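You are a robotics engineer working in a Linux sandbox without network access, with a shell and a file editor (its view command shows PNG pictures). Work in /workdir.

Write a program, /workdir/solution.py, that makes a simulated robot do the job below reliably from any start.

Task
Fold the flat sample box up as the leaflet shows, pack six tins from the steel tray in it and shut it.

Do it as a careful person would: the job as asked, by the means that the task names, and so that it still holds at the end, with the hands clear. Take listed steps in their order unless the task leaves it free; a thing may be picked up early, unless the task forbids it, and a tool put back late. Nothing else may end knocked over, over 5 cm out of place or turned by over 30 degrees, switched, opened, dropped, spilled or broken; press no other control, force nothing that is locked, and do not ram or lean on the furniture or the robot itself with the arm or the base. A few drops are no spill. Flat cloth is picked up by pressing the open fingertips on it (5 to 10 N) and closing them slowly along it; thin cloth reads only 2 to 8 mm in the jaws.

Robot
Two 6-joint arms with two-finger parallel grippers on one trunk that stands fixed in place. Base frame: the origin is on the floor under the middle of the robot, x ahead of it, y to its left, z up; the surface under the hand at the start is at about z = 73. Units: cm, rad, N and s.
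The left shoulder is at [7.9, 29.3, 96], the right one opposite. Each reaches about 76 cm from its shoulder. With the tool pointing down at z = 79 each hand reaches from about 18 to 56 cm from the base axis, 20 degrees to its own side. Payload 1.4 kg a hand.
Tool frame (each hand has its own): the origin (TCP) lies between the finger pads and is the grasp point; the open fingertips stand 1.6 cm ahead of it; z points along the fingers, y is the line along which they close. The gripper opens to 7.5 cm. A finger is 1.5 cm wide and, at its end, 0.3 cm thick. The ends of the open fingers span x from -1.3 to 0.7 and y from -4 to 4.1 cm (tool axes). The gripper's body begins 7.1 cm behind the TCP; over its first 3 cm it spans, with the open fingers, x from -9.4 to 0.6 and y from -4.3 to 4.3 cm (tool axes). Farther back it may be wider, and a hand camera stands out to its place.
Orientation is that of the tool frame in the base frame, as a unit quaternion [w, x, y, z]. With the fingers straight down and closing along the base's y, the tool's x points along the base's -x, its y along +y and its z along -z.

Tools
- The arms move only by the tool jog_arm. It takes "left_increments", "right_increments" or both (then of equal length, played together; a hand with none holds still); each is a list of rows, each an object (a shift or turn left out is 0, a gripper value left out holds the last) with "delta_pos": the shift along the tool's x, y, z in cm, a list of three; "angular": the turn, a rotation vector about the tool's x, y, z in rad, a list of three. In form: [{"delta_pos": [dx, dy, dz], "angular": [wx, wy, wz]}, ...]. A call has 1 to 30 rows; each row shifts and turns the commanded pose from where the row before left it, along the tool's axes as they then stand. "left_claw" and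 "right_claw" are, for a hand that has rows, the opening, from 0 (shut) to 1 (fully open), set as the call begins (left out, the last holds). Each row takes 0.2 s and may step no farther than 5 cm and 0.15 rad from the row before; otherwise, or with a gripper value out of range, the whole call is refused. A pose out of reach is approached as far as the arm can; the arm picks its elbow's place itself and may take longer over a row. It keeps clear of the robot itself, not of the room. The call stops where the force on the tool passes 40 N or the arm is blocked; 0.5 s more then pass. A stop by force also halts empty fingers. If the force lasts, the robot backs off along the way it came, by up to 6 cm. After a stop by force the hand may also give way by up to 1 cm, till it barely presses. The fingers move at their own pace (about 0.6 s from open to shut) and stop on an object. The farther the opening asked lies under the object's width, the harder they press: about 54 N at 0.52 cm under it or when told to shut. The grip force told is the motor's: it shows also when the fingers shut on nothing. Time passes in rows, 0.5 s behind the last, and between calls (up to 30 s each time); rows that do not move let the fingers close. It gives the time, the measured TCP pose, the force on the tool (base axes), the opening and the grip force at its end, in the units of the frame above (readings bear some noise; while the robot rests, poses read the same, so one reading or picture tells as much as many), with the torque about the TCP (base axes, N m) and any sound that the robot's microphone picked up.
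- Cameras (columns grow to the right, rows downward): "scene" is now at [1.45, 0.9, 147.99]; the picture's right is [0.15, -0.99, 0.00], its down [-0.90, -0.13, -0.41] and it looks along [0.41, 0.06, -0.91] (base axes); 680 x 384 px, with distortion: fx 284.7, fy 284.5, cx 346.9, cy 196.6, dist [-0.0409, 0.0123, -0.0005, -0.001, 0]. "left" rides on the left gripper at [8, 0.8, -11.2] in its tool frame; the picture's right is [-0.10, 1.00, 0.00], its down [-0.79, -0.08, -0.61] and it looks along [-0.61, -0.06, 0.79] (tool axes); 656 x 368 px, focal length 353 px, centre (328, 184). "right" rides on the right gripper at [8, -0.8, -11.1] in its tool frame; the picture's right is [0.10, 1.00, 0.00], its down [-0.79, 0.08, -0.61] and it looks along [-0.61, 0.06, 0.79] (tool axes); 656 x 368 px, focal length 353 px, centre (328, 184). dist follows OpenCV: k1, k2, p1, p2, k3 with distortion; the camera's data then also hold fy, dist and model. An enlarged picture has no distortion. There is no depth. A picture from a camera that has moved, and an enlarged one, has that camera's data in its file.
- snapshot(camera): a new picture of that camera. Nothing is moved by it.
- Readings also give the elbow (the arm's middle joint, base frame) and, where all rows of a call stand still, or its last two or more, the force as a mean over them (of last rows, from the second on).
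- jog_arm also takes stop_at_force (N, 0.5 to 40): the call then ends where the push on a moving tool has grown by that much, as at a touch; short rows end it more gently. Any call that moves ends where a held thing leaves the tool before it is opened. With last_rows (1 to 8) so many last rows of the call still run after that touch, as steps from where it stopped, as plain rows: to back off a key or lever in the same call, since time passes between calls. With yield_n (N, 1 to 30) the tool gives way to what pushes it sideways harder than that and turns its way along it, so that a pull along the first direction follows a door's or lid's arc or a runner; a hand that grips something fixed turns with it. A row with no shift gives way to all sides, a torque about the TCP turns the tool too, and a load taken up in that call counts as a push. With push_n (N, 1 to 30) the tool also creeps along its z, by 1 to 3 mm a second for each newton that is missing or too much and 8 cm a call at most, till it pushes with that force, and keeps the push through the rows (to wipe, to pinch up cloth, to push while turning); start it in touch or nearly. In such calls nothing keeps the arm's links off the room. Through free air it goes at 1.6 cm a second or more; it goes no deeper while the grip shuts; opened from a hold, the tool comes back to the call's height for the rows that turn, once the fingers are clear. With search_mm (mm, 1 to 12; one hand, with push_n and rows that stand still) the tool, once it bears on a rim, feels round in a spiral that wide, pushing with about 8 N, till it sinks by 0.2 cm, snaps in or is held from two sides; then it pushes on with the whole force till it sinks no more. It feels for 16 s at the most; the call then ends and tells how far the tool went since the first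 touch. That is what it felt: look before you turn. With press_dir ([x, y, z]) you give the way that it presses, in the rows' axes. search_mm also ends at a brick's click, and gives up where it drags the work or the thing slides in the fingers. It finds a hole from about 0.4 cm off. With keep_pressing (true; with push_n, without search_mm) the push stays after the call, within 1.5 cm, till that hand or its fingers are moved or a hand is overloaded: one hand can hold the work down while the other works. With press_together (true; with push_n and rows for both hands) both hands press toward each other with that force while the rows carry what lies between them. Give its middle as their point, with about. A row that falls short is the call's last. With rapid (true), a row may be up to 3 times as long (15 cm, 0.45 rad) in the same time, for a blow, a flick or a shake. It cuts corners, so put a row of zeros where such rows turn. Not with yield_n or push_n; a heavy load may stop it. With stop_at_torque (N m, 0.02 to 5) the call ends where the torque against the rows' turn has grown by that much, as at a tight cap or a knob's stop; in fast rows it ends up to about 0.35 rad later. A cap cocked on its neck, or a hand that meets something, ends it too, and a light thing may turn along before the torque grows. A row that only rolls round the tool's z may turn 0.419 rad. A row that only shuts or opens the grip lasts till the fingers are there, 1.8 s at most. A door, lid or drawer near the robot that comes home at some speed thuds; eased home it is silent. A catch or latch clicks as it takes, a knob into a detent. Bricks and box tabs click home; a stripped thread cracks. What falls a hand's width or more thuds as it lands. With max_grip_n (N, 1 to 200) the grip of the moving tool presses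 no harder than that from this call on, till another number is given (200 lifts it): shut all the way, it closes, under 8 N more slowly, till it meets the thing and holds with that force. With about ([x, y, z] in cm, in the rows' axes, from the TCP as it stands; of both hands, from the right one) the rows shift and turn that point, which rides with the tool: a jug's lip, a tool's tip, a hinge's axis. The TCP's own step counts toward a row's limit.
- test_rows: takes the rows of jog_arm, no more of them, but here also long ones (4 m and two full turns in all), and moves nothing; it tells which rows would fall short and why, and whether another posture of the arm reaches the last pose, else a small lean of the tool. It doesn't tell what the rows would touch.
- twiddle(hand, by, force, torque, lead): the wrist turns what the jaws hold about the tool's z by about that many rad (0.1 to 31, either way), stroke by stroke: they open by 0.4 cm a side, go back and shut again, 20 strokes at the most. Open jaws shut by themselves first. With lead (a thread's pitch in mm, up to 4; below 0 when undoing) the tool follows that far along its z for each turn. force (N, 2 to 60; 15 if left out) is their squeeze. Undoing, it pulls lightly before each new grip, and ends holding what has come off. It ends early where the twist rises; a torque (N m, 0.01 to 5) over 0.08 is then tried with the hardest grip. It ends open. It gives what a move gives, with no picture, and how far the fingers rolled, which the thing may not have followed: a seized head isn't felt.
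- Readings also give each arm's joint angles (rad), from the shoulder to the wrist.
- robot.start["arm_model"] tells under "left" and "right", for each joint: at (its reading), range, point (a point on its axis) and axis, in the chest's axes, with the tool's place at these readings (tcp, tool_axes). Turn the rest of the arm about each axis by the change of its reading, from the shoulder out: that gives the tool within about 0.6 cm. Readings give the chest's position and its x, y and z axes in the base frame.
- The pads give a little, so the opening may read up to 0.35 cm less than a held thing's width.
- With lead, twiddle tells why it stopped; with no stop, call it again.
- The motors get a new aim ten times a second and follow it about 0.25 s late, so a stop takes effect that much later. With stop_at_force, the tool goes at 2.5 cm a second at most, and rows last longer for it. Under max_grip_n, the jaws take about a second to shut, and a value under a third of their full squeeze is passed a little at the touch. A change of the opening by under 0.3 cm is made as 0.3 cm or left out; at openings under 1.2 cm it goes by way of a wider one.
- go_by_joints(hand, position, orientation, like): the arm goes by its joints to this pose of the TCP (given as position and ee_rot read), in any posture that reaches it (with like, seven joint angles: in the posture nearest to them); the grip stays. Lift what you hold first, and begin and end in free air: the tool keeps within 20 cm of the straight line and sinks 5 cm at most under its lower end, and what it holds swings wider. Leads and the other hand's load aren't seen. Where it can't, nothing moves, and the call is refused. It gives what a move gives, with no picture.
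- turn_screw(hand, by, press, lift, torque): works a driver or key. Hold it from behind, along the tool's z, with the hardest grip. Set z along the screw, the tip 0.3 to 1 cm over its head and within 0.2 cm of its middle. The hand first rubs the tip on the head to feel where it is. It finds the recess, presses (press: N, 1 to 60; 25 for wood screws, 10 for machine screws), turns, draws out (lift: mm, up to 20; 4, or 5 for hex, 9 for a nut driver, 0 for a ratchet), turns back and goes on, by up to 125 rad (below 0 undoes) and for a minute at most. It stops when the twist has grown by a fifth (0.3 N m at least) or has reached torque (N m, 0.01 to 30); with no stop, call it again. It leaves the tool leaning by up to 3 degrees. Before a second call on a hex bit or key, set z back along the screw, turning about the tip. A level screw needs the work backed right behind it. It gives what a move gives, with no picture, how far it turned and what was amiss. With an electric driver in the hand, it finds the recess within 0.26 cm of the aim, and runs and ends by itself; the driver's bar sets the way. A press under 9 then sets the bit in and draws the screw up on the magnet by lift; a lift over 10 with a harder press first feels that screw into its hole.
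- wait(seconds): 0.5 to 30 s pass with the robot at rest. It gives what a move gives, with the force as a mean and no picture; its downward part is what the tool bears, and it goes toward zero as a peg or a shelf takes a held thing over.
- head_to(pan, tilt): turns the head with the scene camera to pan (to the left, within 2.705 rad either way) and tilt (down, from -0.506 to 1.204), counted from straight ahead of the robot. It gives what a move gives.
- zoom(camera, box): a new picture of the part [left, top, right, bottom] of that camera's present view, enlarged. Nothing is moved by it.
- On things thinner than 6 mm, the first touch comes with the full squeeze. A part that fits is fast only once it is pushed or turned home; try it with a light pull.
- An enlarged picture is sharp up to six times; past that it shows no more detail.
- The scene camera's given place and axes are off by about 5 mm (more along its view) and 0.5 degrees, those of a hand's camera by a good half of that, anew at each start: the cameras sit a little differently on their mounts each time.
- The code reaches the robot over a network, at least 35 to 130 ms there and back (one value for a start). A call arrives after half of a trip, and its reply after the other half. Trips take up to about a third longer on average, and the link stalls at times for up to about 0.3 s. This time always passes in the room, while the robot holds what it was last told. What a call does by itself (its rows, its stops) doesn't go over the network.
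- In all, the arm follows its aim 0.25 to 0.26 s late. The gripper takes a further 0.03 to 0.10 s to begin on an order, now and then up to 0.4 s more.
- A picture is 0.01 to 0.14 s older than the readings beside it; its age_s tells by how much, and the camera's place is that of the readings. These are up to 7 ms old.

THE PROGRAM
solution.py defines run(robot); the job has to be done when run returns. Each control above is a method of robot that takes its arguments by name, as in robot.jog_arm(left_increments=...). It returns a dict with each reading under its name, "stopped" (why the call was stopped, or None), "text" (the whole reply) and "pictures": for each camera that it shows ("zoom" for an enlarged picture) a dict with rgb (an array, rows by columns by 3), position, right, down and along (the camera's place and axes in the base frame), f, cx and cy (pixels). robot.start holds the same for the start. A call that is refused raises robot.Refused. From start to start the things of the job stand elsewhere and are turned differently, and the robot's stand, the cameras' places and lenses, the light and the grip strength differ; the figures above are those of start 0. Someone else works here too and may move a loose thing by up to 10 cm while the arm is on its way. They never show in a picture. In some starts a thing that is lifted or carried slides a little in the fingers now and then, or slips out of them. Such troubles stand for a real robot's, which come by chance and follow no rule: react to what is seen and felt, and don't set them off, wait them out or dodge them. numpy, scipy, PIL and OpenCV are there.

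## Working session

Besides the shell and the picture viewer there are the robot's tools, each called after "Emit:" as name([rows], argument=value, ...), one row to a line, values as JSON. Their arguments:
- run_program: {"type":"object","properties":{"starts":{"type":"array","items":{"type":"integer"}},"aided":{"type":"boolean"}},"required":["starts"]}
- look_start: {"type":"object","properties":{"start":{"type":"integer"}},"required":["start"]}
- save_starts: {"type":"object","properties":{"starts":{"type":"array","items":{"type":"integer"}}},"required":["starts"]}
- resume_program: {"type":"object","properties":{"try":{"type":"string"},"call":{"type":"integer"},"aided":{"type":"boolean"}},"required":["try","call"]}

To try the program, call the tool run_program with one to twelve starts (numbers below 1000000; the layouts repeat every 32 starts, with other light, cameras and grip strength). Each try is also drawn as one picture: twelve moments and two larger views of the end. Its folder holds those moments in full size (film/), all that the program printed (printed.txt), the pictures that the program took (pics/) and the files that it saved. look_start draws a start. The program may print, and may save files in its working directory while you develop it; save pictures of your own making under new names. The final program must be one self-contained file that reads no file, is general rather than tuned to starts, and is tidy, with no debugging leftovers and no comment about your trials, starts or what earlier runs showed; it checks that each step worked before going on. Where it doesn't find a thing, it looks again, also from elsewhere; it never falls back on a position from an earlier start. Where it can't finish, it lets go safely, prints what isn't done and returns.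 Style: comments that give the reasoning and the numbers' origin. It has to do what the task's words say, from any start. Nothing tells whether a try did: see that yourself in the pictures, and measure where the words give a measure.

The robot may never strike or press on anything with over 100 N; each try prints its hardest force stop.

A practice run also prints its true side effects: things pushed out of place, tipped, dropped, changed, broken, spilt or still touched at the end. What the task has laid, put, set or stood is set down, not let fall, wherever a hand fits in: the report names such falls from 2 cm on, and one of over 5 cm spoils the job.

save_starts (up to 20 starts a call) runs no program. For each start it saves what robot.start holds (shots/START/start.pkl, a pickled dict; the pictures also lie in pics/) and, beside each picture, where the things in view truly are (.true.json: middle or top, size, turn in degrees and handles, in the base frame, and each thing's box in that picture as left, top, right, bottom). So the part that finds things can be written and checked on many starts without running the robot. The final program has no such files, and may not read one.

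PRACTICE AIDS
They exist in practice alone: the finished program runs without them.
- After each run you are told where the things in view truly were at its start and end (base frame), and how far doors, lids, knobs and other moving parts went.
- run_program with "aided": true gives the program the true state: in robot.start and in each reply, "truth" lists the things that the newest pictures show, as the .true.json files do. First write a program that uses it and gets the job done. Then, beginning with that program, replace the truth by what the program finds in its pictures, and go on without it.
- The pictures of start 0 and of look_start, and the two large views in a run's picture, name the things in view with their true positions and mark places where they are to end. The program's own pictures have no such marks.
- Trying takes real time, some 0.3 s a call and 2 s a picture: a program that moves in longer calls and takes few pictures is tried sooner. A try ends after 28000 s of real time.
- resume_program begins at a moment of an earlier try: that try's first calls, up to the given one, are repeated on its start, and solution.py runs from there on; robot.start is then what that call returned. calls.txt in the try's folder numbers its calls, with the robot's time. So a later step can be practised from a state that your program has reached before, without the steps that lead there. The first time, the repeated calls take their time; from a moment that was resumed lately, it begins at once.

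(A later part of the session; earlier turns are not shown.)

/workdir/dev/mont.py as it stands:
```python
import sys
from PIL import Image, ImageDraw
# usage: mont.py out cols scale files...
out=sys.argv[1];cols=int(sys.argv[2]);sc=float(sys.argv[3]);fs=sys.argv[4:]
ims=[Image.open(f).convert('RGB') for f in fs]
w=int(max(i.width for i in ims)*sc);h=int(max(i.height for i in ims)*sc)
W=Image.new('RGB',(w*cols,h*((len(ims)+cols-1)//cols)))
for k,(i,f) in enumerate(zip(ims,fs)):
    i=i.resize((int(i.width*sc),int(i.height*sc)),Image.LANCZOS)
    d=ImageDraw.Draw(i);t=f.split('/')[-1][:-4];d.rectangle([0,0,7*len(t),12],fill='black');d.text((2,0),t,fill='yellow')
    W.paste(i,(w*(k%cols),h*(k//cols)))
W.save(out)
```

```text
truly, parts that move: flat sample box right side turns from 90 (shut) to 0 (open) degrees: 0 at the start, 0 to 137.4 on the way, 89.7 at the end; flat sample box right back ear turns from 90 (shut) to 0 (open) degrees: 0 at the start, -6.4 to 172 on the way, 89.4 at the end; flat sample box right front ear turns from 90 (shut) to 0 (open) degrees: -0 at the start, -6.3 to 142.6 on the way, 89.6 at the end; flat sample box right lid wing turns from 90 (shut) to 0 (open) degrees: 0 at the start, 0 to 168.4 on the way, 87.9 at the end; flat sample box back wall turns from 90 (shut) to 0 (open) degrees: -0 at the start, -1.5 to 90.5 on the way, 87.6 at the end; flat sample box front wall turns from 90 (shut) to 0 (open) degrees: -0 at the start, -1.6 to 92.8 on the way, 89.4 at the end; flat sample box lid turns from 90 (shut) to 0 (open) degrees: 0 at the start, -0.1 to 95.1 on the way, 95 at the end; flat sample box wall top turns from 90 (shut) to 0 (open) degrees: -0 at the start, -0.5 to 98.2 on the way, 93.8 at the end
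The box is folded, holds six tins and is shut.

start 183: the program ran to its end; ended at 1342 s after 900 calls; force stops 2, the hardest at 40 N; side effects: none; picture: runs/076_start183/film.png
truly, at the start (base frame, cm): flat sample box middle [46.0, -27.2, 73.1], turned 174.0 degrees; tin middle [42.4, 15.8, 74.5], turned -20.0 degrees; flat sample box inside top [46.0, -27.4, 73.3], turned 174.0 degrees; tin middle [44.4, 23.1, 74.5], turned 26.0 degrees; tin middle [49.7, 13.7, 74.5], turned 3.0 degrees; tin middle [51.7, 21.0, 74.5], turned 49.0 degrees; tin middle [40.3, 8.5, 74.5], turned -66.0 degrees; tin middle [47.6, 6.4, 74.5], turned -43.0 degrees; flat sample box right front ear middle [35.1, -15.7, 73.1], turned to -0.0 degrees (shut 90.0, open 0.0); flat sample box right side middle [34.0, -25.9, 73.1], turned to 0.0 degrees (shut 90.0, open 0.0); flat sample box front wall middle [47.1, -17.1, 73.1], turned to -0.0 degrees (shut 90.0, open 0.0); flat sample box wall top middle [47.4, -14.4, 73.1], turned to -0.0 degrees (shut 90.0, open 0.0); flat sample box inner wall middle [47.7, -11.6, 73.1], turned to -0.0 degrees (shut 90.0, open 0.0); flat sample box right back ear middle [32.9, -35.9, 73.1], turned to 0.0 degrees (shut 90.0, open 0.0); flat sample box back wall middle [44.9, -37.3, 73.1], turned to -0.0 degrees (shut 90.0, open 0.0); flat sample box left front ear middle [59.2, -18.3, 73.1], turned to -0.0 degrees (shut 90.0, open 0.0)
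truly, at the end (base frame, cm): flat sample box middle [41.9, -22.9, 73.1], turned -176.0 degrees; tin middle [41.4, -26.6, 74.4], turned 1.0 degrees; flat sample box inside top [41.9, -23.1, 73.3], turned -176.0 degrees; tin middle [36.0, -20.9, 74.4], turned 99.0 degrees; tin middle [46.7, -25.9, 74.4], turned -51.0 degrees; tin middle [46.9, -19.8, 74.4], turned 15.0 degrees; tin middle [41.5, -20.4, 74.4], turned -138.0 degrees; tin middle [36.5, -26.9, 74.4], turned 165.0 degrees; flat sample box right back ear middle [35.5, -30.8, 75.6], turned to 89.5 degrees (shut 90.0, open 0.0); flat sample box back wall middle [42.4, -30.6, 75.6], turned to 88.5 degrees (shut 90.0, open 0.0); flat sample box right lid wing middle [32.9, -24.0, 75.8], turned to 94.6 degrees (shut 90.0, open 0.0); flat sample box lid middle [41.9, -23.6, 77.7], turned to 94.1 degrees (shut 90.0, open 0.0); flat sample box right side middle [32.2, -23.6, 75.6], turned to 89.6 degrees (shut 90.0, open 0.0); flat sample box left lid wing middle [50.9, -22.7, 75.8], turned to 94.9 degrees (shut 90.0, open 0.0); steel tray middle [46.0, 14.7, 73.6], turned -16.0 degrees; flat sample box wall top middle [41.3, -15.6, 78.1], turned to 89.9 degrees (shut 90.0, open 0.0)
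truly, parts that move: flat sample box right front ear turns from 90 (shut) to 0 (open) degrees: -0 at the start, -5.6 to 142.4 on the way, 89.6 at the end; flat sample box right side turns from 90 (shut) to 0 (open) degrees: 0 at the start, 0 to 137.5 on the way, 89.6 at the end; flat sample box front wall turns from 90 (shut) to 0 (open) degrees: -0 at the start, -1.3 to 93.3 on the way, 89.4 at the end; flat sample box wall top turns from 90 (shut) to 0 (open) degrees: -0 at the start, -0.5 to 97.4 on the way, 89.9 at the end; flat sample box inner wall turns from 90 (shut) to 0 (open) degrees: -0 at the start, -0 to 112.1 on the way, 89.3 at the end; flat sample box right back ear turns from 90 (shut) to 0 (open) degrees: 0 at the start, -5.6 to 172 on the way, 89.5 at the end; flat sample box back wall turns from 90 (shut) to 0 (open) degrees: -0 at the start, -1.6 to 90.6 on the way, 88.5 at the end; flat sample box left front ear turns from 90 (shut) to 0 (open) degrees: -0 at the start, -18 to 142.6 on the way, 89.6 at the end
While raising the near side: stopped in row 1 (right hand): the force on the tool passed its limit at 40 N (the readings are from after the stop); the commanded pose is now the measured one.
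While raising the far side: stopped in row 2 (right hand): the force on the tool passed its limit at 40 N (the readings are from after the stop); the commanded pose is now the measured one.
While folding the near back ear in: the jaws have missed the card.
The box is folded, holds six tins and is shut.

start 184: the program ran to its end; ended at 1239 s after 870 calls; force stops 1, the hardest at 40 N; side effects: none; picture: runs/076_start184/film.png
truly, at the start (base frame, cm): flat sample box middle [39.5, -13.8, 73.1], turned -167.0 degrees; tin middle [38.2, 15.8, 74.5], turned 91.0 degrees; flat sample box inside top [39.5, -14.0, 73.3], turned -167.0 degrees; tin middle [45.8, 16.5, 74.5], turned 45.0 degrees; tin middle [30.0, 22.7, 74.5], turned 160.0 degrees; tin middle [45.1, 24.1, 74.5], turned 68.0 degrees; tin middle [30.7, 15.1, 74.5], turned 137.0 degrees; tin middle [37.6, 23.4, 74.5], turned 114.0 degrees; flat sample box right front ear middle [25.4, -6.6, 73.1], turned to -0.0 degrees (shut 90.0, open 0.0); flat sample box inner wall middle [35.9, 1.4, 73.1], turned to -0.0 degrees (shut 90.0, open 0.0); flat sample box wall top middle [36.5, -1.3, 73.1], turned to -0.0 degrees (shut 90.0, open 0.0); flat sample box front wall middle [37.2, -4.0, 73.1], turned to -0.0 degrees (shut 90.0, open 0.0); flat sample box right side middle [27.7, -16.6, 73.1], turned to 0.0 degrees (shut 90.0, open 0.0); flat sample box left front ear middle [48.9, -1.1, 73.1], turned to -0.0 degrees (shut 90.0, open 0.0); steel tray middle [37.9, 19.6, 73.6], turned 95.0 degrees; flat sample box right back ear middle [30.0, -26.4, 73.1], turned to 0.0 degrees (shut 90.0, open 0.0)
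truly, at the end (base frame, cm): flat sample box middle [41.8, -20.7, 73.1], turned -176.0 degrees; tin middle [41.5, -24.3, 74.4], turned -163.0 degrees; flat sample box inside top [41.8, -20.9, 73.3], turned -176.0 degrees; tin middle [46.7, -23.3, 74.4], turned 30.0 degrees; tin middle [45.9, -17.2, 74.4], turned 110.0 degrees; tin middle [36.4, -24.6, 74.4], turned -177.0 degrees; tin middle [41.4, -18.2, 74.4], turned 86.0 degrees; tin middle [36.1, -18.6, 74.4], turned 127.0 degrees; flat sample box right back ear middle [35.4, -28.6, 75.6], turned to 89.5 degrees (shut 90.0, open 0.0); steel tray middle [37.9, 19.6, 73.6], turned 95.0 degrees; flat sample box back wall middle [42.4, -28.4, 75.6], turned to 87.6 degrees (shut 90.0, open 0.0); flat sample box right lid wing middle [32.7, -21.9, 75.8], turned to 92.2 degrees (shut 90.0, open 0.0); flat sample box right side middle [32.1, -21.4, 75.6], turned to 89.7 degrees (shut 90.0, open 0.0); flat sample box lid middle [41.8, -21.4, 77.7], turned to 95.0 degrees (shut 90.0, open 0.0); flat sample box right front ear middle [34.5, -13.9, 75.6], turned to 89.6 degrees (shut 90.0, open 0.0); flat sample box left lid wing middle [50.8, -20.5, 75.8], turned to 94.1 degrees (shut 90.0, open 0.0)
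truly, parts that move: flat sample box right front ear turns from 90 (shut) to 0 (open) degrees: -0 at the start, -8.8 to 143.3 on the way, 89.6 at the end; flat sample box inner wall turns from 90 (shut) to 0 (open) degrees: -0 at the start, -0 to 108.2 on the way, 88.5 at the end; flat sample box wall top turns from 90 (shut) to 0 (open) degrees: -0 at the start, -0.4 to 94.1 on the way, 91.5 at the end; flat sample box front wall turns from 90 (shut) to 0 (open) degrees: -0 at the start, -1.1 to 94.1 on the way, 89.4 at the end; flat sample box right side turns from 90 (shut) to 0 (open) degrees: 0 at the start, 0 to 140.4 on the way, 89.7 at the end; flat sample box left front ear turns from 90 (shut) to 0 (open) degrees: -0 at the start, -17.2 to 142 on the way, 89.6 at the end; flat sample box right back ear turns from 90 (shut) to 0 (open) degrees: 0 at the start, -8.8 to 172 on the way, 89.5 at the end; flat sample box right lid wing turns from 90 (shut) to 0 (open) degrees: 0 at the start, 0 to 170.1 on the way, 92.2 at the end
While raising the far side: stopped in row 8 (right hand): the force on the tool passed its limit at 40 N (the readings are from after the stop); the commanded pose is now the measured one.
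While folding the near back ear in: the jaws have missed the card.
The box is folded, holds six tins and is shut.

start 185: the program ran to its end; ended at 1330 s after 897 calls; force stops 0; side effects: none; picture: runs/076_start185/film.png
truly, at the start (base frame, cm): flat sample box middle [44.3, -6.1, 73.1], turned 153.0 degrees; tin middle [52.2, 24.8, 74.5], turned -160.0 degrees; flat sample box inside top [44.2, -6.3, 73.3], turned 153.0 degrees; tin middle [59.8, 24.9, 74.5], turned 177.0 degrees; tin middle [52.3, 17.2, 74.5], turned -114.0 degrees; tin middle [59.9, 17.3, 74.5], turned -137.0 degrees; tin middle [52.0, 32.4, 74.5], turned 154.0 degrees; tin middle [59.6, 32.5, 74.5], turned 131.0 degrees; flat sample box right back ear middle [28.9, -9.5, 73.1], turned to 0.0 degrees (shut 90.0, open 0.0); flat sample box right side middle [33.5, -0.5, 73.1], turned to 0.0 degrees (shut 90.0, open 0.0); flat sample box right lid wing middle [25.2, -18.8, 73.1], turned to 0.0 degrees (shut 90.0, open 0.0); flat sample box back wall middle [39.6, -15.1, 73.1], turned to -0.0 degrees (shut 90.0, open 0.0); flat sample box right front ear middle [38.3, 8.6, 73.1], turned to -0.0 degrees (shut 90.0, open 0.0); flat sample box lid middle [35.2, -23.6, 73.1], turned to -0.0 degrees (shut 90.0, open 0.0); flat sample box front wall middle [49.0, 2.9, 73.1], turned to -0.0 degrees (shut 90.0, open 0.0); flat sample box wall top middle [50.3, 5.4, 73.1], turned to -0.0 degrees (shut 90.0, open 0.0)
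truly, at the end (base frame, cm): flat sample box middle [39.7, -23.2, 73.1], turned -176.0 degrees; tin middle [44.6, -26.1, 74.4], turned -12.0 degrees; flat sample box inside top [39.7, -23.4, 73.3], turned -176.0 degrees; tin middle [39.0, -26.6, 74.4], turned 10.0 degrees; tin middle [34.1, -26.9, 74.4], turned -151.0 degrees; tin middle [44.6, -19.9, 74.4], turned 161.0 degrees; tin middle [39.3, -20.5, 74.4], turned -81.0 degrees; tin middle [33.9, -21.1, 74.4], turned 43.0 degrees; flat sample box right back ear middle [33.3, -31.0, 75.6], turned to 89.7 degrees (shut 90.0, open 0.0); flat sample box back wall middle [40.2, -31.0, 75.6], turned to 87.6 degrees (shut 90.0, open 0.0); flat sample box right lid wing middle [30.5, -24.3, 75.8], turned to 88.1 degrees (shut 90.0, open 0.0); flat sample box lid middle [39.7, -23.9, 77.7], turned to 95.0 degrees (shut 90.0, open 0.0); flat sample box right side middle [30.0, -23.9, 75.6], turned to 89.7 degrees (shut 90.0, open 0.0); flat sample box left back ear middle [47.1, -30.1, 75.6], turned to 89.7 degrees (shut 90.0, open 0.0); flat sample box left lid wing middle [48.7, -23.1, 75.8], turned to 94.7 degrees (shut 90.0, open 0.0); steel tray middle [56.0, 24.9, 73.6], turned -179.0 degrees
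truly, parts that move: flat sample box right back ear turns from 90 (shut) to 0 (open) degrees: 0 at the start, -23.7 to 172 on the way, 89.7 at the end; flat sample box right side turns from 90 (shut) to 0 (open) degrees: 0 at the start, 0 to 147.3 on the way, 89.7 at the end; flat sample box right lid wing turns from 90 (shut) to 0 (open) degrees: 0 at the start, 0 to 170 on the way, 88.1 at the end; flat sample box back wall turns from 90 (shut) to 0 (open) degrees: -0 at the start, -1.4 to 90.6 on the way, 87.6 at the end; flat sample box right front ear turns from 90 (shut) to 0 (open) degrees: -0 at the start, -23.5 to 143 on the way, 89.6 at the end; flat sample box lid turns from 90 (shut) to 0 (open) degrees: -0 at the start, -0.1 to 95 on the way, 95 at the end; flat sample box front wall turns from 90 (shut) to 0 (open) degrees: -0 at the start, -2.9 to 93 on the way, 89.4 at the end; flat sample box wall top turns from 90 (shut) to 0 (open) degrees: -0 at the start, -0.4 to 105.1 on the way, 93.4 at the end
While packing the tins: the tin is not in the jaws.
The box is folded, holds six tins and is shut.

start 186: the program ran to its end; ended at 1317 s after 906 calls; force stops 3, the hardest at 40 N; side effects: none; picture: runs/076_start186/film.png
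truly, at the start (base frame, cm): flat sample box middle [49.3, -24.8, 73.1], turned 176.0 degrees; tin middle [54.6, 11.6, 74.5], turned -65.0 degrees; flat sample box inside top [49.2, -24.9, 73.3], turned 176.0 degrees; tin middle [64.9, 8.6, 74.5], turned 4.0 degrees; tin middle [61.2, 15.3, 74.5], turned -19.0 degrees; tin middle [51.5, 1.3, 74.5], turned -88.0 degrees; tin middle [58.2, 5.0, 74.5], turned -42.0 degrees; tin middle [47.9, 8.0, 74.5], turned -111.0 degrees; flat sample box right front ear middle [37.9, -13.7, 73.1], turned to -0.0 degrees (shut 90.0, open 0.0); flat sample box right side middle [37.2, -23.9, 73.1], turned to 0.0 degrees (shut 90.0, open 0.0); steel tray middle [56.4, 8.3, 73.6], turned -61.0 degrees; flat sample box right back ear middle [36.5, -34.0, 73.1], turned to 0.0 degrees (shut 90.0, open 0.0); flat sample box front wall middle [49.9, -14.7, 73.1], turned to -0.0 degrees (shut 90.0, open 0.0); flat sample box wall top middle [50.1, -11.9, 73.1], turned to -0.0 degrees (shut 90.0, open 0.0); flat sample box inner wall middle [50.3, -9.1, 73.1], turned to -0.0 degrees (shut 90.0, open 0.0); flat sample box back wall middle [48.6, -34.9, 73.1], turned to -0.0 degrees (shut 90.0, open 0.0)
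truly, at the end (base frame, cm): flat sample box middle [41.7, -21.7, 73.1], turned -174.0 degrees; tin middle [36.2, -25.5, 74.4], turned -66.0 degrees; flat sample box inside top [41.7, -21.9, 73.3], turned -174.0 degrees; tin middle [41.9, -25.0, 74.4], turned 170.0 degrees; tin middle [47.1, -24.1, 74.4], turned -157.0 degrees; tin middle [41.2, -19.0, 74.4], turned -135.0 degrees; tin middle [46.2, -18.1, 74.4], turned -161.0 degrees; tin middle [35.8, -19.6, 74.4], turned -112.0 degrees; flat sample box right back ear middle [35.5, -29.7, 75.6], turned to 89.4 degrees (shut 90.0, open 0.0); flat sample box back wall middle [42.4, -29.4, 75.6], turned to 87.6 degrees (shut 90.0, open 0.0); flat sample box right lid wing middle [32.6, -23.1, 75.8], turned to 91.0 degrees (shut 90.0, open 0.0); flat sample box right side middle [32.1, -22.6, 75.6], turned to 89.8 degrees (shut 90.0, open 0.0); flat sample box lid middle [41.8, -22.4, 77.7], turned to 95.0 degrees (shut 90.0, open 0.0); flat sample box left lid wing middle [50.7, -21.3, 75.8], turned to 94.7 degrees (shut 90.0, open 0.0); flat sample box right front ear middle [34.3, -15.0, 75.6], turned to 89.6 degrees (shut 90.0, open 0.0); flat sample box wall top middle [41.0, -14.4, 78.0], turned to 94.7 degrees (shut 90.0, open 0.0)
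truly, parts that move: flat sample box right front ear turns from 90 (shut) to 0 (open) degrees: -0 at the start, -19.8 to 142.5 on the way, 89.6 at the end; flat sample box right side turns from 90 (shut) to 0 (open) degrees: 0 at the start, 0 to 146 on the way, 89.8 at the end; flat sample box right back ear turns from 90 (shut) to 0 (open) degrees: 0 at the start, -20 to 172 on the way, 89.4 at the end; flat sample box front wall turns from 90 (shut) to 0 (open) degrees: -0 at the start, -2.5 to 93.8 on the way, 89.5 at the end; flat sample box wall top turns from 90 (shut) to 0 (open) degrees: -0 at the start, -0.5 to 107.5 on the way, 94.7 at the end; flat sample box inner wall turns from 90 (shut) to 0 (open) degrees: -0 at the start, -0 to 107.4 on the way, 84.5 at the end; flat sample box back wall turns from 90 (shut) to 0 (open) degrees: -0 at the start, -1.5 to 90.6 on the way, 87.6 at the end; flat sample box right lid wing turns from 90 (shut) to 0 (open) degrees: 0 at the start, 0 to 169.9 on the way, 91 at the end
While raising the near side: stopped in row 2 (right hand): the force on the tool passed its limit at 40 N (the readings are from after the stop); the commanded pose is now the measured one.
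While folding the far front ear in: a pose was out of reach.
While doubling the front wall: stopped in row 1 (right hand): the force on the tool passed its limit at 40 N (the readings are from after the stop); the commanded pose is now the measured one.
While doubling the front wall: the ears block the inner wall.
While raising the back wall: stopped in row 11 (left hand): the force on the tool passed its limit at 40 N (the readings are from after the stop); the commanded pose is now the measured one.
The box is folded, holds six tins and is shut.

start 187: the program ran to its end; ended at 859 s after 429 calls; force stops 3, the hardest at 49 N; side effects: none; picture: runs/076_start187/film.png
truly, at the start (base frame, cm): flat sample box middle [51.1, -23.6, 73.1], turned 152.0 degrees; tin middle [64.8, 7.8, 74.5], turned 13.0 degrees; tin middle [54.1, 8.8, 74.5], turned 36.0 degrees; tin middle [55.0, 19.5, 74.5], turned 105.0 degrees; tin middle [58.9, 3.0, 74.5], turned -10.0 degrees; tin middle [59.9, 13.7, 74.5], turned 59.0 degrees; tin middle [49.2, 14.6, 74.5], turned 82.0 degrees; flat sample box right side middle [40.4, -18.0, 73.1], turned to 0.0 degrees (shut 90.0, open 0.0); flat sample box right front ear middle [45.2, -8.9, 73.1], turned to -0.0 degrees (shut 90.0, open 0.0); flat sample box right back ear middle [35.7, -26.9, 73.1], turned to 0.0 degrees (shut 90.0, open 0.0); flat sample box right lid wing middle [31.9, -36.2, 73.1], turned to 0.0 degrees (shut 90.0, open 0.0); flat sample box front wall middle [55.8, -14.7, 73.1], turned to -0.0 degrees (shut 90.0, open 0.0); flat sample box wall top middle [57.1, -12.2, 73.1], turned to -0.0 degrees (shut 90.0, open 0.0); flat sample box back wall middle [46.4, -32.6, 73.1], turned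 to -0.0 degrees (shut 90.0, open 0.0); flat sample box inner wall middle [58.4, -9.8, 73.1], turned to -0.0 degrees (shut 90.0, open 0.0); tasting cup middle [60.5, 76.0, 76.3], turned -90.0 degrees
truly, at the end (base frame, cm): flat sample box middle [41.1, -28.4, 73.2], turned -176.0 degrees; tin middle [64.8, 7.8, 74.5], turned 13.0 degrees; flat sample box inside top [41.1, -28.6, 73.3], turned -176.0 degrees; tin middle [54.1, 8.8, 74.5], turned 36.0 degrees; tin middle [55.0, 19.5, 74.5], turned 105.0 degrees; tin middle [58.9, 3.0, 74.5], turned -10.0 degrees; tin middle [59.9, 13.7, 74.5], turned 59.0 degrees; tin middle [49.2, 14.6, 74.5], turned 82.0 degrees; flat sample box right back ear middle [33.7, -36.8, 76.3], turned to 78.3 degrees (shut 90.0, open 0.0); flat sample box right lid wing middle [31.4, -49.1, 73.1], turned to -0.0 degrees (shut 90.0, open 0.0); flat sample box lid middle [42.4, -48.1, 73.1], turned to 0.0 degrees (shut 90.0, open 0.0); flat sample box right side middle [30.7, -29.1, 75.5], turned to 71.4 degrees (shut 90.0, open 0.0); flat sample box back wall middle [41.8, -38.5, 73.1], turned to -0.0 degrees (shut 90.0, open 0.0); flat sample box lid flap middle [43.0, -57.2, 73.2], turned to 0.0 degrees (shut 90.0, open 0.0); flat sample box left back ear middle [52.2, -35.4, 76.7], turned to 81.0 degrees (shut 90.0, open 0.0); flat sample box left lid wing middle [53.5, -47.6, 73.2], turned to 0.2 degrees (shut 90.0, open 0.0)
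truly, parts that move: flat sample box right side turns from 90 (shut) to 0 (open) degrees: 0 at the start, 0 to 138.7 on the way, 71.4 at the end; flat sample box right front ear turns from 90 (shut) to 0 (open) degrees: -0 at the start, -9.3 to -0 on the way, -0.2 at the end; flat sample box right back ear turns from 90 (shut) to 0 (open) degrees: 0 at the start, -9.3 to 153.4 on the way, 78.3 at the end; flat sample box right lid wing turns from 90 (shut) to 0 (open) degrees: 0 at the start, 0 to 0 on the way, -0 at the end; flat sample box front wall turns from 90 (shut) to 0 (open) degrees: -0 at the start, -0.6 to 2.3 on the way, 0 at the end; flat sample box wall top turns from 90 (shut) to 0 (open) degrees: -0 at the start, -0.4 to 1.1 on the way, -0.1 at the end; flat sample box back wall turns from 90 (shut) to 0 (open) degrees: -0 at the start, -1.5 to 0.2 on the way, -0 at the end; flat sample box inner wall turns from 90 (shut) to 0 (open) degrees: -0 at the start, -0 to 1.1 on the way, 0.1 at the end
While raising the far side: stopped in row 3 (right hand): the force on the tool passed its limit at 40 N (the readings are from after the stop); the commanded pose is now the measured one.
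While raising the far side: stopped in row 5 (right hand): the force on the tool passed its limit at 49 N (the readings are from after the stop); the commanded pose is now the measured one.
While raising the far side: stopped in row 5 (right hand): the force on the tool passed its limit at 46 N (the readings are from after the stop); the commanded pose is now the measured one.
While folding the far front ear in: stopped in row 7 (right hand): the held thing left the tool; the commanded pose is now the measured one.
While folding the far front ear in: the hands can't reach the box for this.
While folding the far front ear in: the jaws have missed the card.
While folding the far front ear in: the hands can't reach the box for this.
While folding the far front ear in: the hands can't reach the box for this.
While folding the far front ear in: the hands can't reach the box for this.
While folding the far front ear in: the hands can't reach the box for this.
Failed at folding the far front ear in. Not done: folding the far front ear in; folding the near front ear in; doubling the front wall; folding the far wing in; folding the near wing in; folding the flap in; pressing the far back ear home; pressing the near back ear home; raising the back wall; packing the tins; shutting the lid.

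start 190: the program ran to its end; ended at 1337 s after 868 calls; force stops 0; side effects: none; picture: runs/076_start190/film.png
truly, at the start (base frame, cm): flat sample box middle [44.4, -30.2, 73.1], turned -171.0 degrees; tin middle [44.9, -1.3, 74.5], turned -25.0 degrees; flat sample box inside top [44.4, -30.3, 73.3], turned -171.0 degrees; tin middle [37.3, -1.3, 74.5], turned -71.0 degrees; tin middle [44.9, 6.3, 74.5], turned -48.0 degrees; tin middle [37.3, 6.3, 74.5], turned -94.0 degrees; tin middle [29.7, 6.3, 74.5], turned -140.0 degrees; tin middle [29.7, -1.3, 74.5], turned -117.0 degrees; flat sample box right front ear middle [30.8, -21.9, 73.1], turned to -0.0 degrees (shut 90.0, open 0.0); steel tray middle [37.3, 2.5, 73.6], turned -90.0 degrees; flat sample box front wall middle [42.8, -20.2, 73.1], turned to -0.0 degrees (shut 90.0, open 0.0); flat sample box wall top middle [42.4, -17.4, 73.1], turned to -0.0 degrees (shut 90.0, open 0.0); flat sample box inner wall middle [41.9, -14.7, 73.1], turned to -0.0 degrees (shut 90.0, open 0.0); flat sample box right side middle [32.4, -32.1, 73.1], turned to 0.0 degrees (shut 90.0, open 0.0); flat sample box right back ear middle [34.0, -42.0, 73.1], turned to 0.0 degrees (shut 90.0, open 0.0); flat sample box left front ear middle [54.7, -18.2, 73.1], turned to -0.0 degrees (shut 90.0, open 0.0)
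truly, at the end (base frame, cm): flat sample box middle [42.4, -19.2, 73.1], turned -179.0 degrees; tin middle [37.2, -22.5, 74.4], turned -151.0 degrees; flat sample box inside top [42.4, -19.4, 73.3], turned -179.0 degrees; tin middle [42.4, -16.3, 74.4], turned 175.0 degrees; tin middle [42.5, -22.2, 74.4], turned -118.0 degrees; tin middle [36.4, -16.8, 74.4], turned -104.0 degrees; tin middle [47.7, -16.8, 74.4], turned 150.0 degrees; flat sample box right back ear middle [35.6, -26.7, 75.6], turned to 89.6 degrees (shut 90.0, open 0.0); flat sample box back wall middle [42.5, -27.0, 75.6], turned to 88.2 degrees (shut 90.0, open 0.0); flat sample box lid middle [42.4, -19.9, 77.7], turned to 94.5 degrees (shut 90.0, open 0.0); flat sample box right lid wing middle [33.3, -19.8, 75.8], turned to 93.9 degrees (shut 90.0, open 0.0); flat sample box right side middle [32.7, -19.4, 75.6], turned to 89.6 degrees (shut 90.0, open 0.0); flat sample box left lid wing middle [51.4, -19.5, 75.8], turned to 96.2 degrees (shut 90.0, open 0.0); flat sample box left side middle [52.0, -19.1, 75.6], turned to 89.6 degrees (shut 90.0, open 0.0); flat sample box wall top middle [42.3, -11.9, 78.1], turned to 90.3 degrees (shut 90.0, open 0.0); flat sample box right front ear middle [35.5, -12.0, 75.6], turned to 89.6 degrees (shut 90.0, open 0.0)
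truly, parts that move: flat sample box right front ear turns from 90 (shut) to 0 (open) degrees: -0 at the start, -7.5 to 140.8 on the way, 89.6 at the end; flat sample box front wall turns from 90 (shut) to 0 (open) degrees: -0 at the start, -2 to 93.7 on the way, 89.4 at the end; flat sample box wall top turns from 90 (shut) to 0 (open) degrees: -0 at the start, -0.7 to 98 on the way, 90.3 at the end; flat sample box inner wall turns from 90 (shut) to 0 (open) degrees: -0 at the start, -0 to 108.7 on the way, 88.9 at the end; flat sample box right side turns from 90 (shut) to 0 (open) degrees: 0 at the start, 0 to 140.3 on the way, 89.6 at the end; flat sample box right back ear turns from 90 (shut) to 0 (open) degrees: 0 at the start, -7.6 to 172 on the way, 89.6 at the end; flat sample box left front ear turns from 90 (shut) to 0 (open) degrees: -0 at the start, -15.5 to 141.3 on the way, 89.6 at the end; flat sample box right lid wing turns from 90 (shut) to 0 (open) degrees: 0 at the start, 0 to 171.5 on the way, 93.9 at the end
While packing the tins: a tin is not where it was.
While packing the tins: a tin is not where it was.
While packing the tins: a tin is not where it was.
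While packing the tins: a tin is not where it was.
While packing the tins: a tin is not where it was.
The box is folded, holds six tins and is shut.
```

```bash
cd /workdir; cat dev/src/*.py | cmp - solution.py && echo same; cp solution.py dev/solution_076.py; python3 dev/mont.py /tmp/m.png 4 0.5 $(for d in runs/076_*; do ls $d/pics/*.png | sort -V | tail -1; done); ls runs/076_start178/pics | sort -V | tail -24 | tr '\n' ' '; ls runs/076_start187 runs/076_start187/film
```

```text
same
849_right.json 849_right.png 856_scene.json 856_scene.png 857_zoom.json 857_zoom.png 858_zoom.json 858_zoom.png 860_left.json 860_left.png 868_right.json 868_right.png 879_left.json 879_left.png 898_scene.json 898_scene.png 899_zoom.json 899_zoom.png 901_right.json 901_right.png 909_scene.json 909_scene.png 910_zoom.json 910_zoom.png runs/076_start187:
calls.txt
film
film.png
pics
printed.txt
solution.py

runs/076_start187/film:
00_0s.png
01_42s.png
02_89s.png
03_137s.png
04_198s.png
05_300s.png
06_410s.png
07_521s.png
08_597s.png
09_680s.png
10_767s.png
11_859s.png
```

View /tmp/m.png

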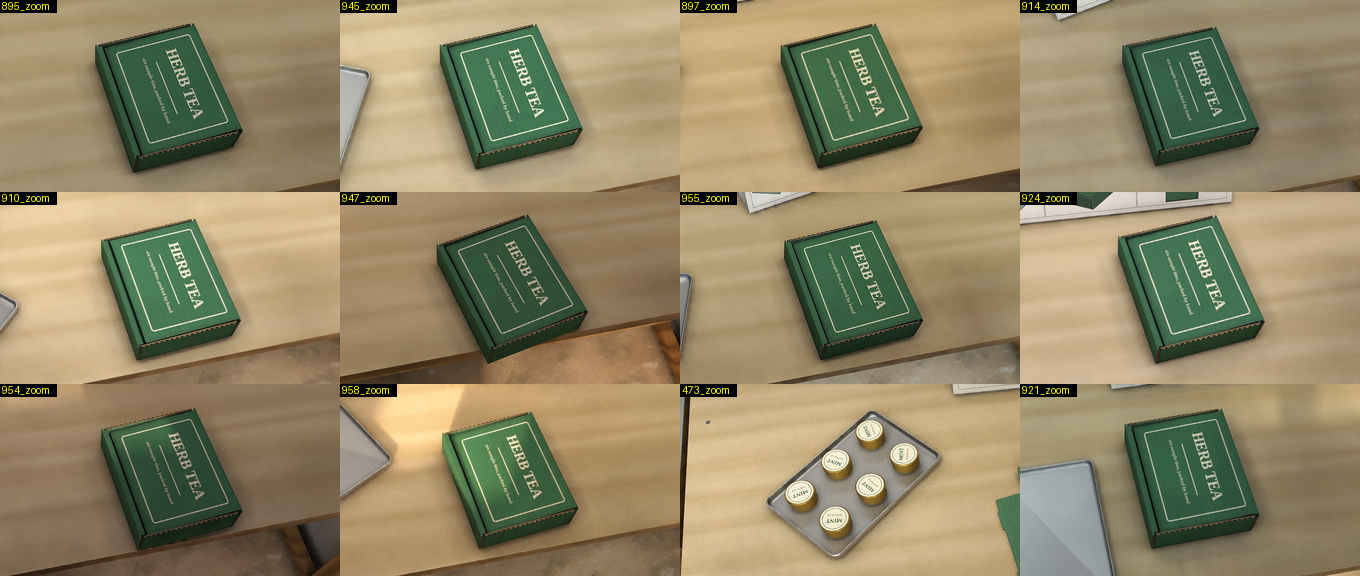

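View /workdir/runs/076_start187/film.png

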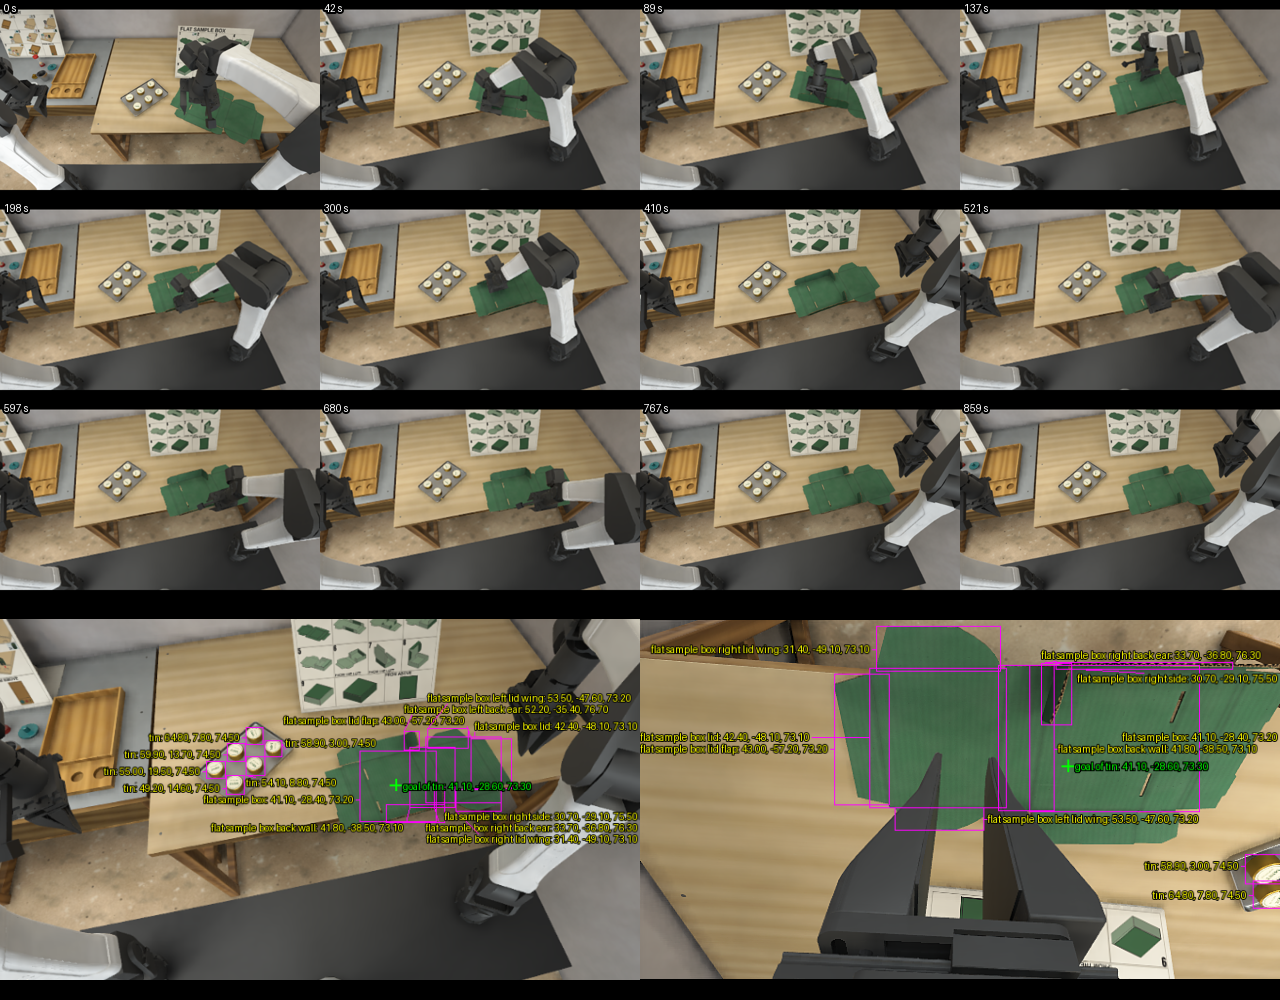

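```bash
cd /workdir; F=""; for s in 168 170 175 177 178 180 183 184 185 186 190; do z=$(ls runs/076_start$s/pics/*_zoom.png | sort -V | tail -4 | head -1); F="$F $z"; done; python3 dev/mont.py /tmp/m.png 4 0.5 $F; python3 dev/mont.py /tmp/m2.png 4 0.5 $(ls runs/076_start187/pics/*_right.png | sort -V | tail -20); python3 dev/mont.py /tmp/m3.png 4 0.5 $(ls runs/076_start185/pics/*_{zoom,left,right}.png | sort -V | tail -36 | head -28)
```

```text
(no output)
```

View /tmp/m.png

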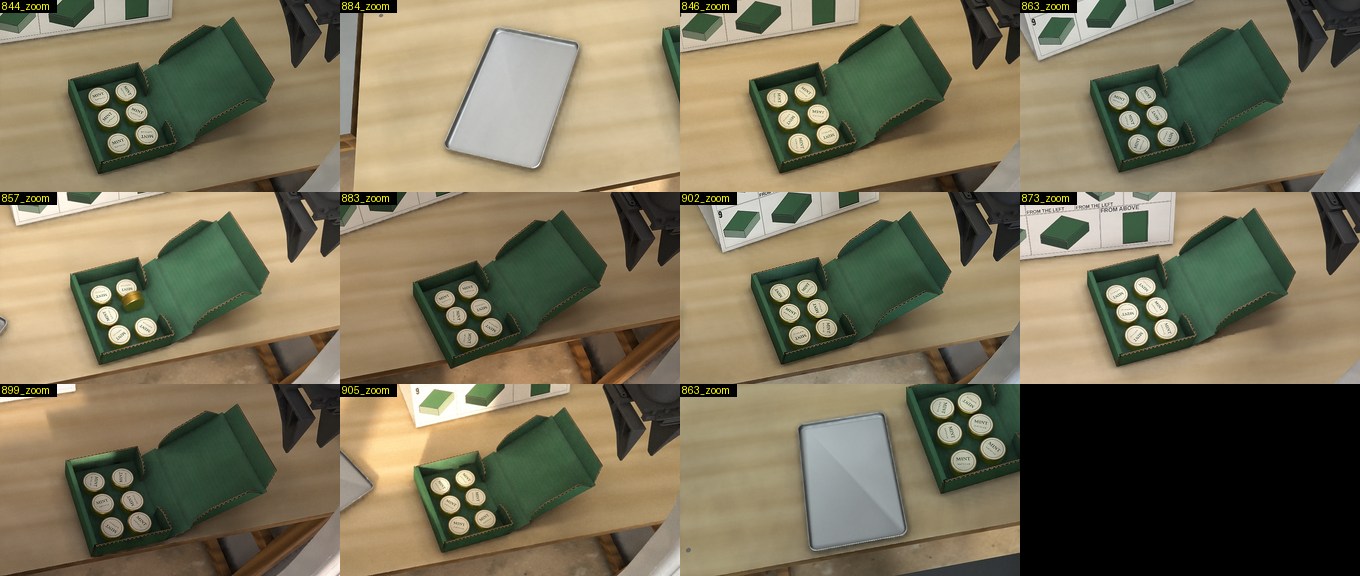

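View /tmp/m2.png

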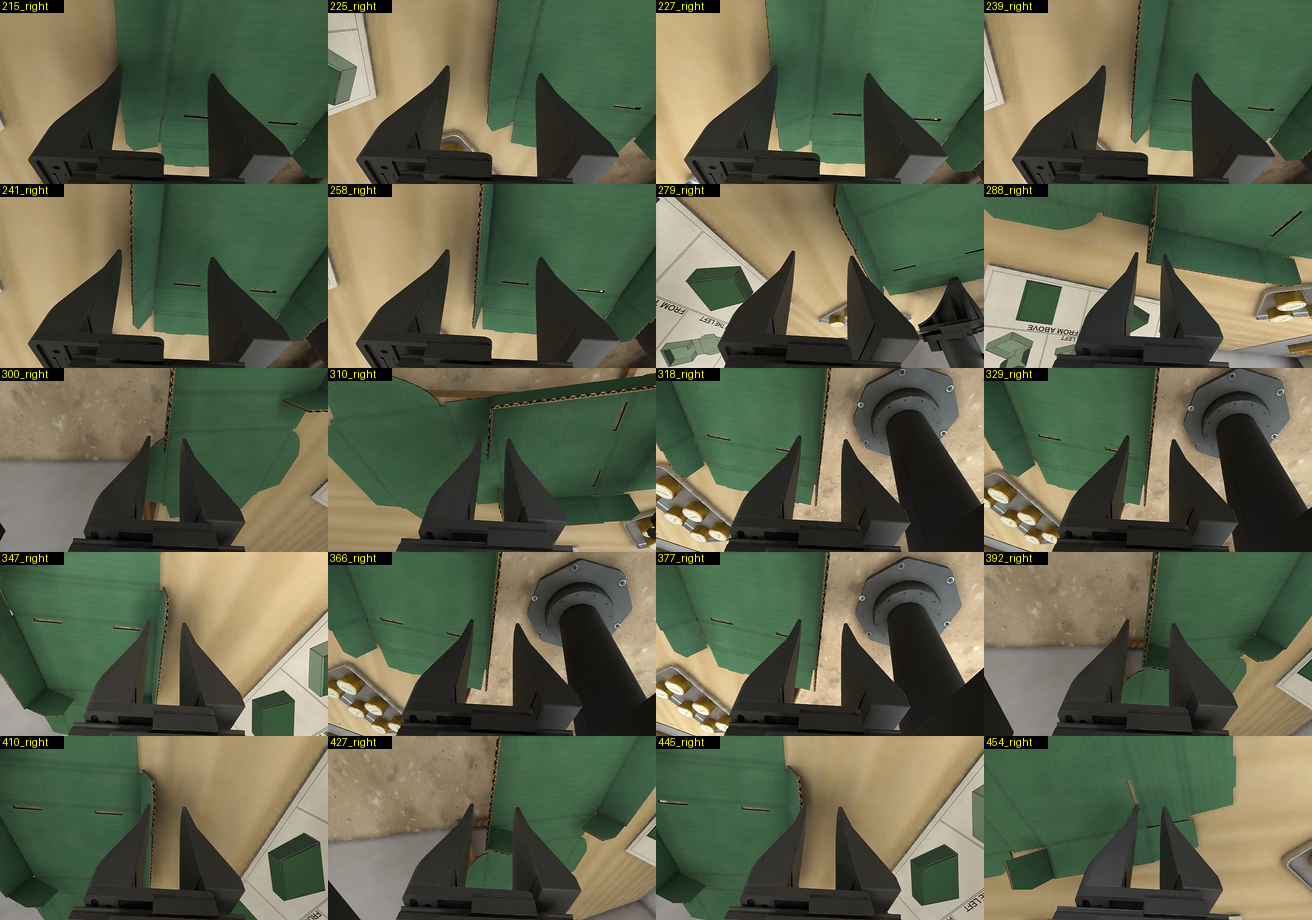

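View /tmp/m3.png

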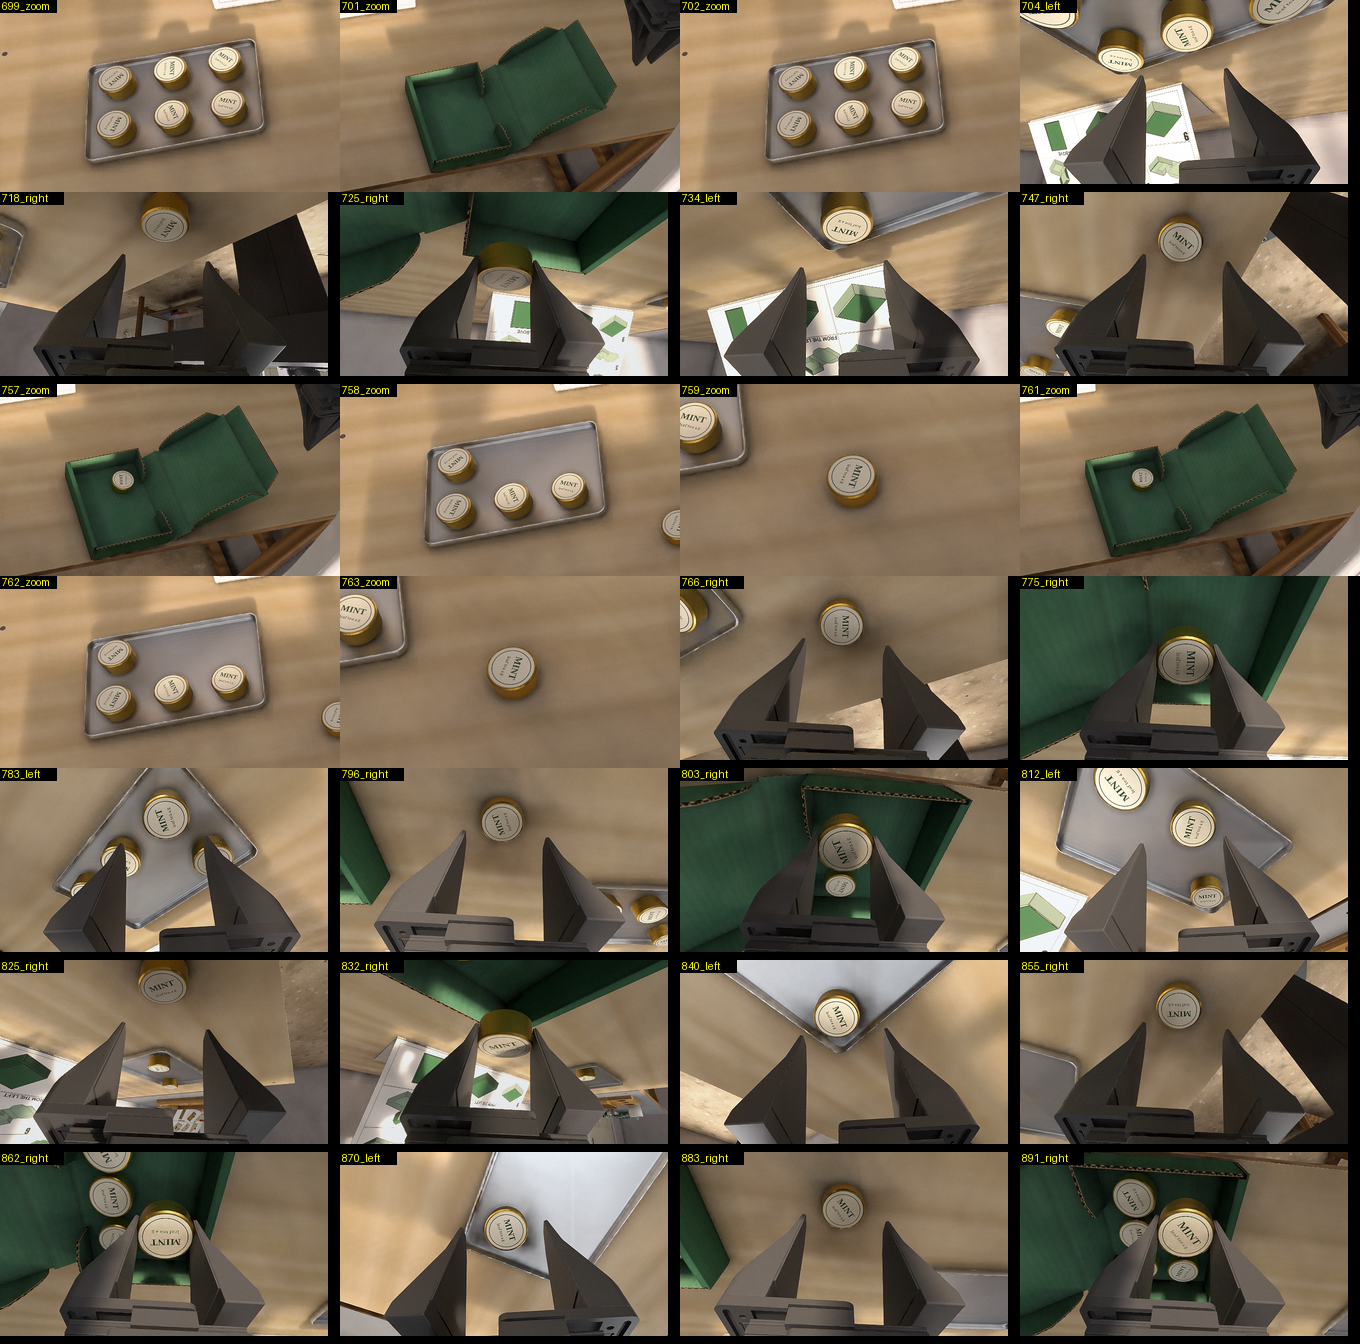

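```bash
cd /workdir; cmp solution.py dev/solution_076.py && echo same; wc solution.py; ls runs | tail -20; cat runs/076_start178/printed.txt | tail -20
```

```text
same
  2637  19613 148400 solution.py
075_start150
075_start156
075_start157
076_start168
076_start170
076_start175
076_start177
076_start178
076_start180
076_start183
076_start184
076_start185
076_start186
076_start187
076_start190
fk16
fk21
fk28
fk4
fk7
The box is folded, holds six tins and is shut.
```

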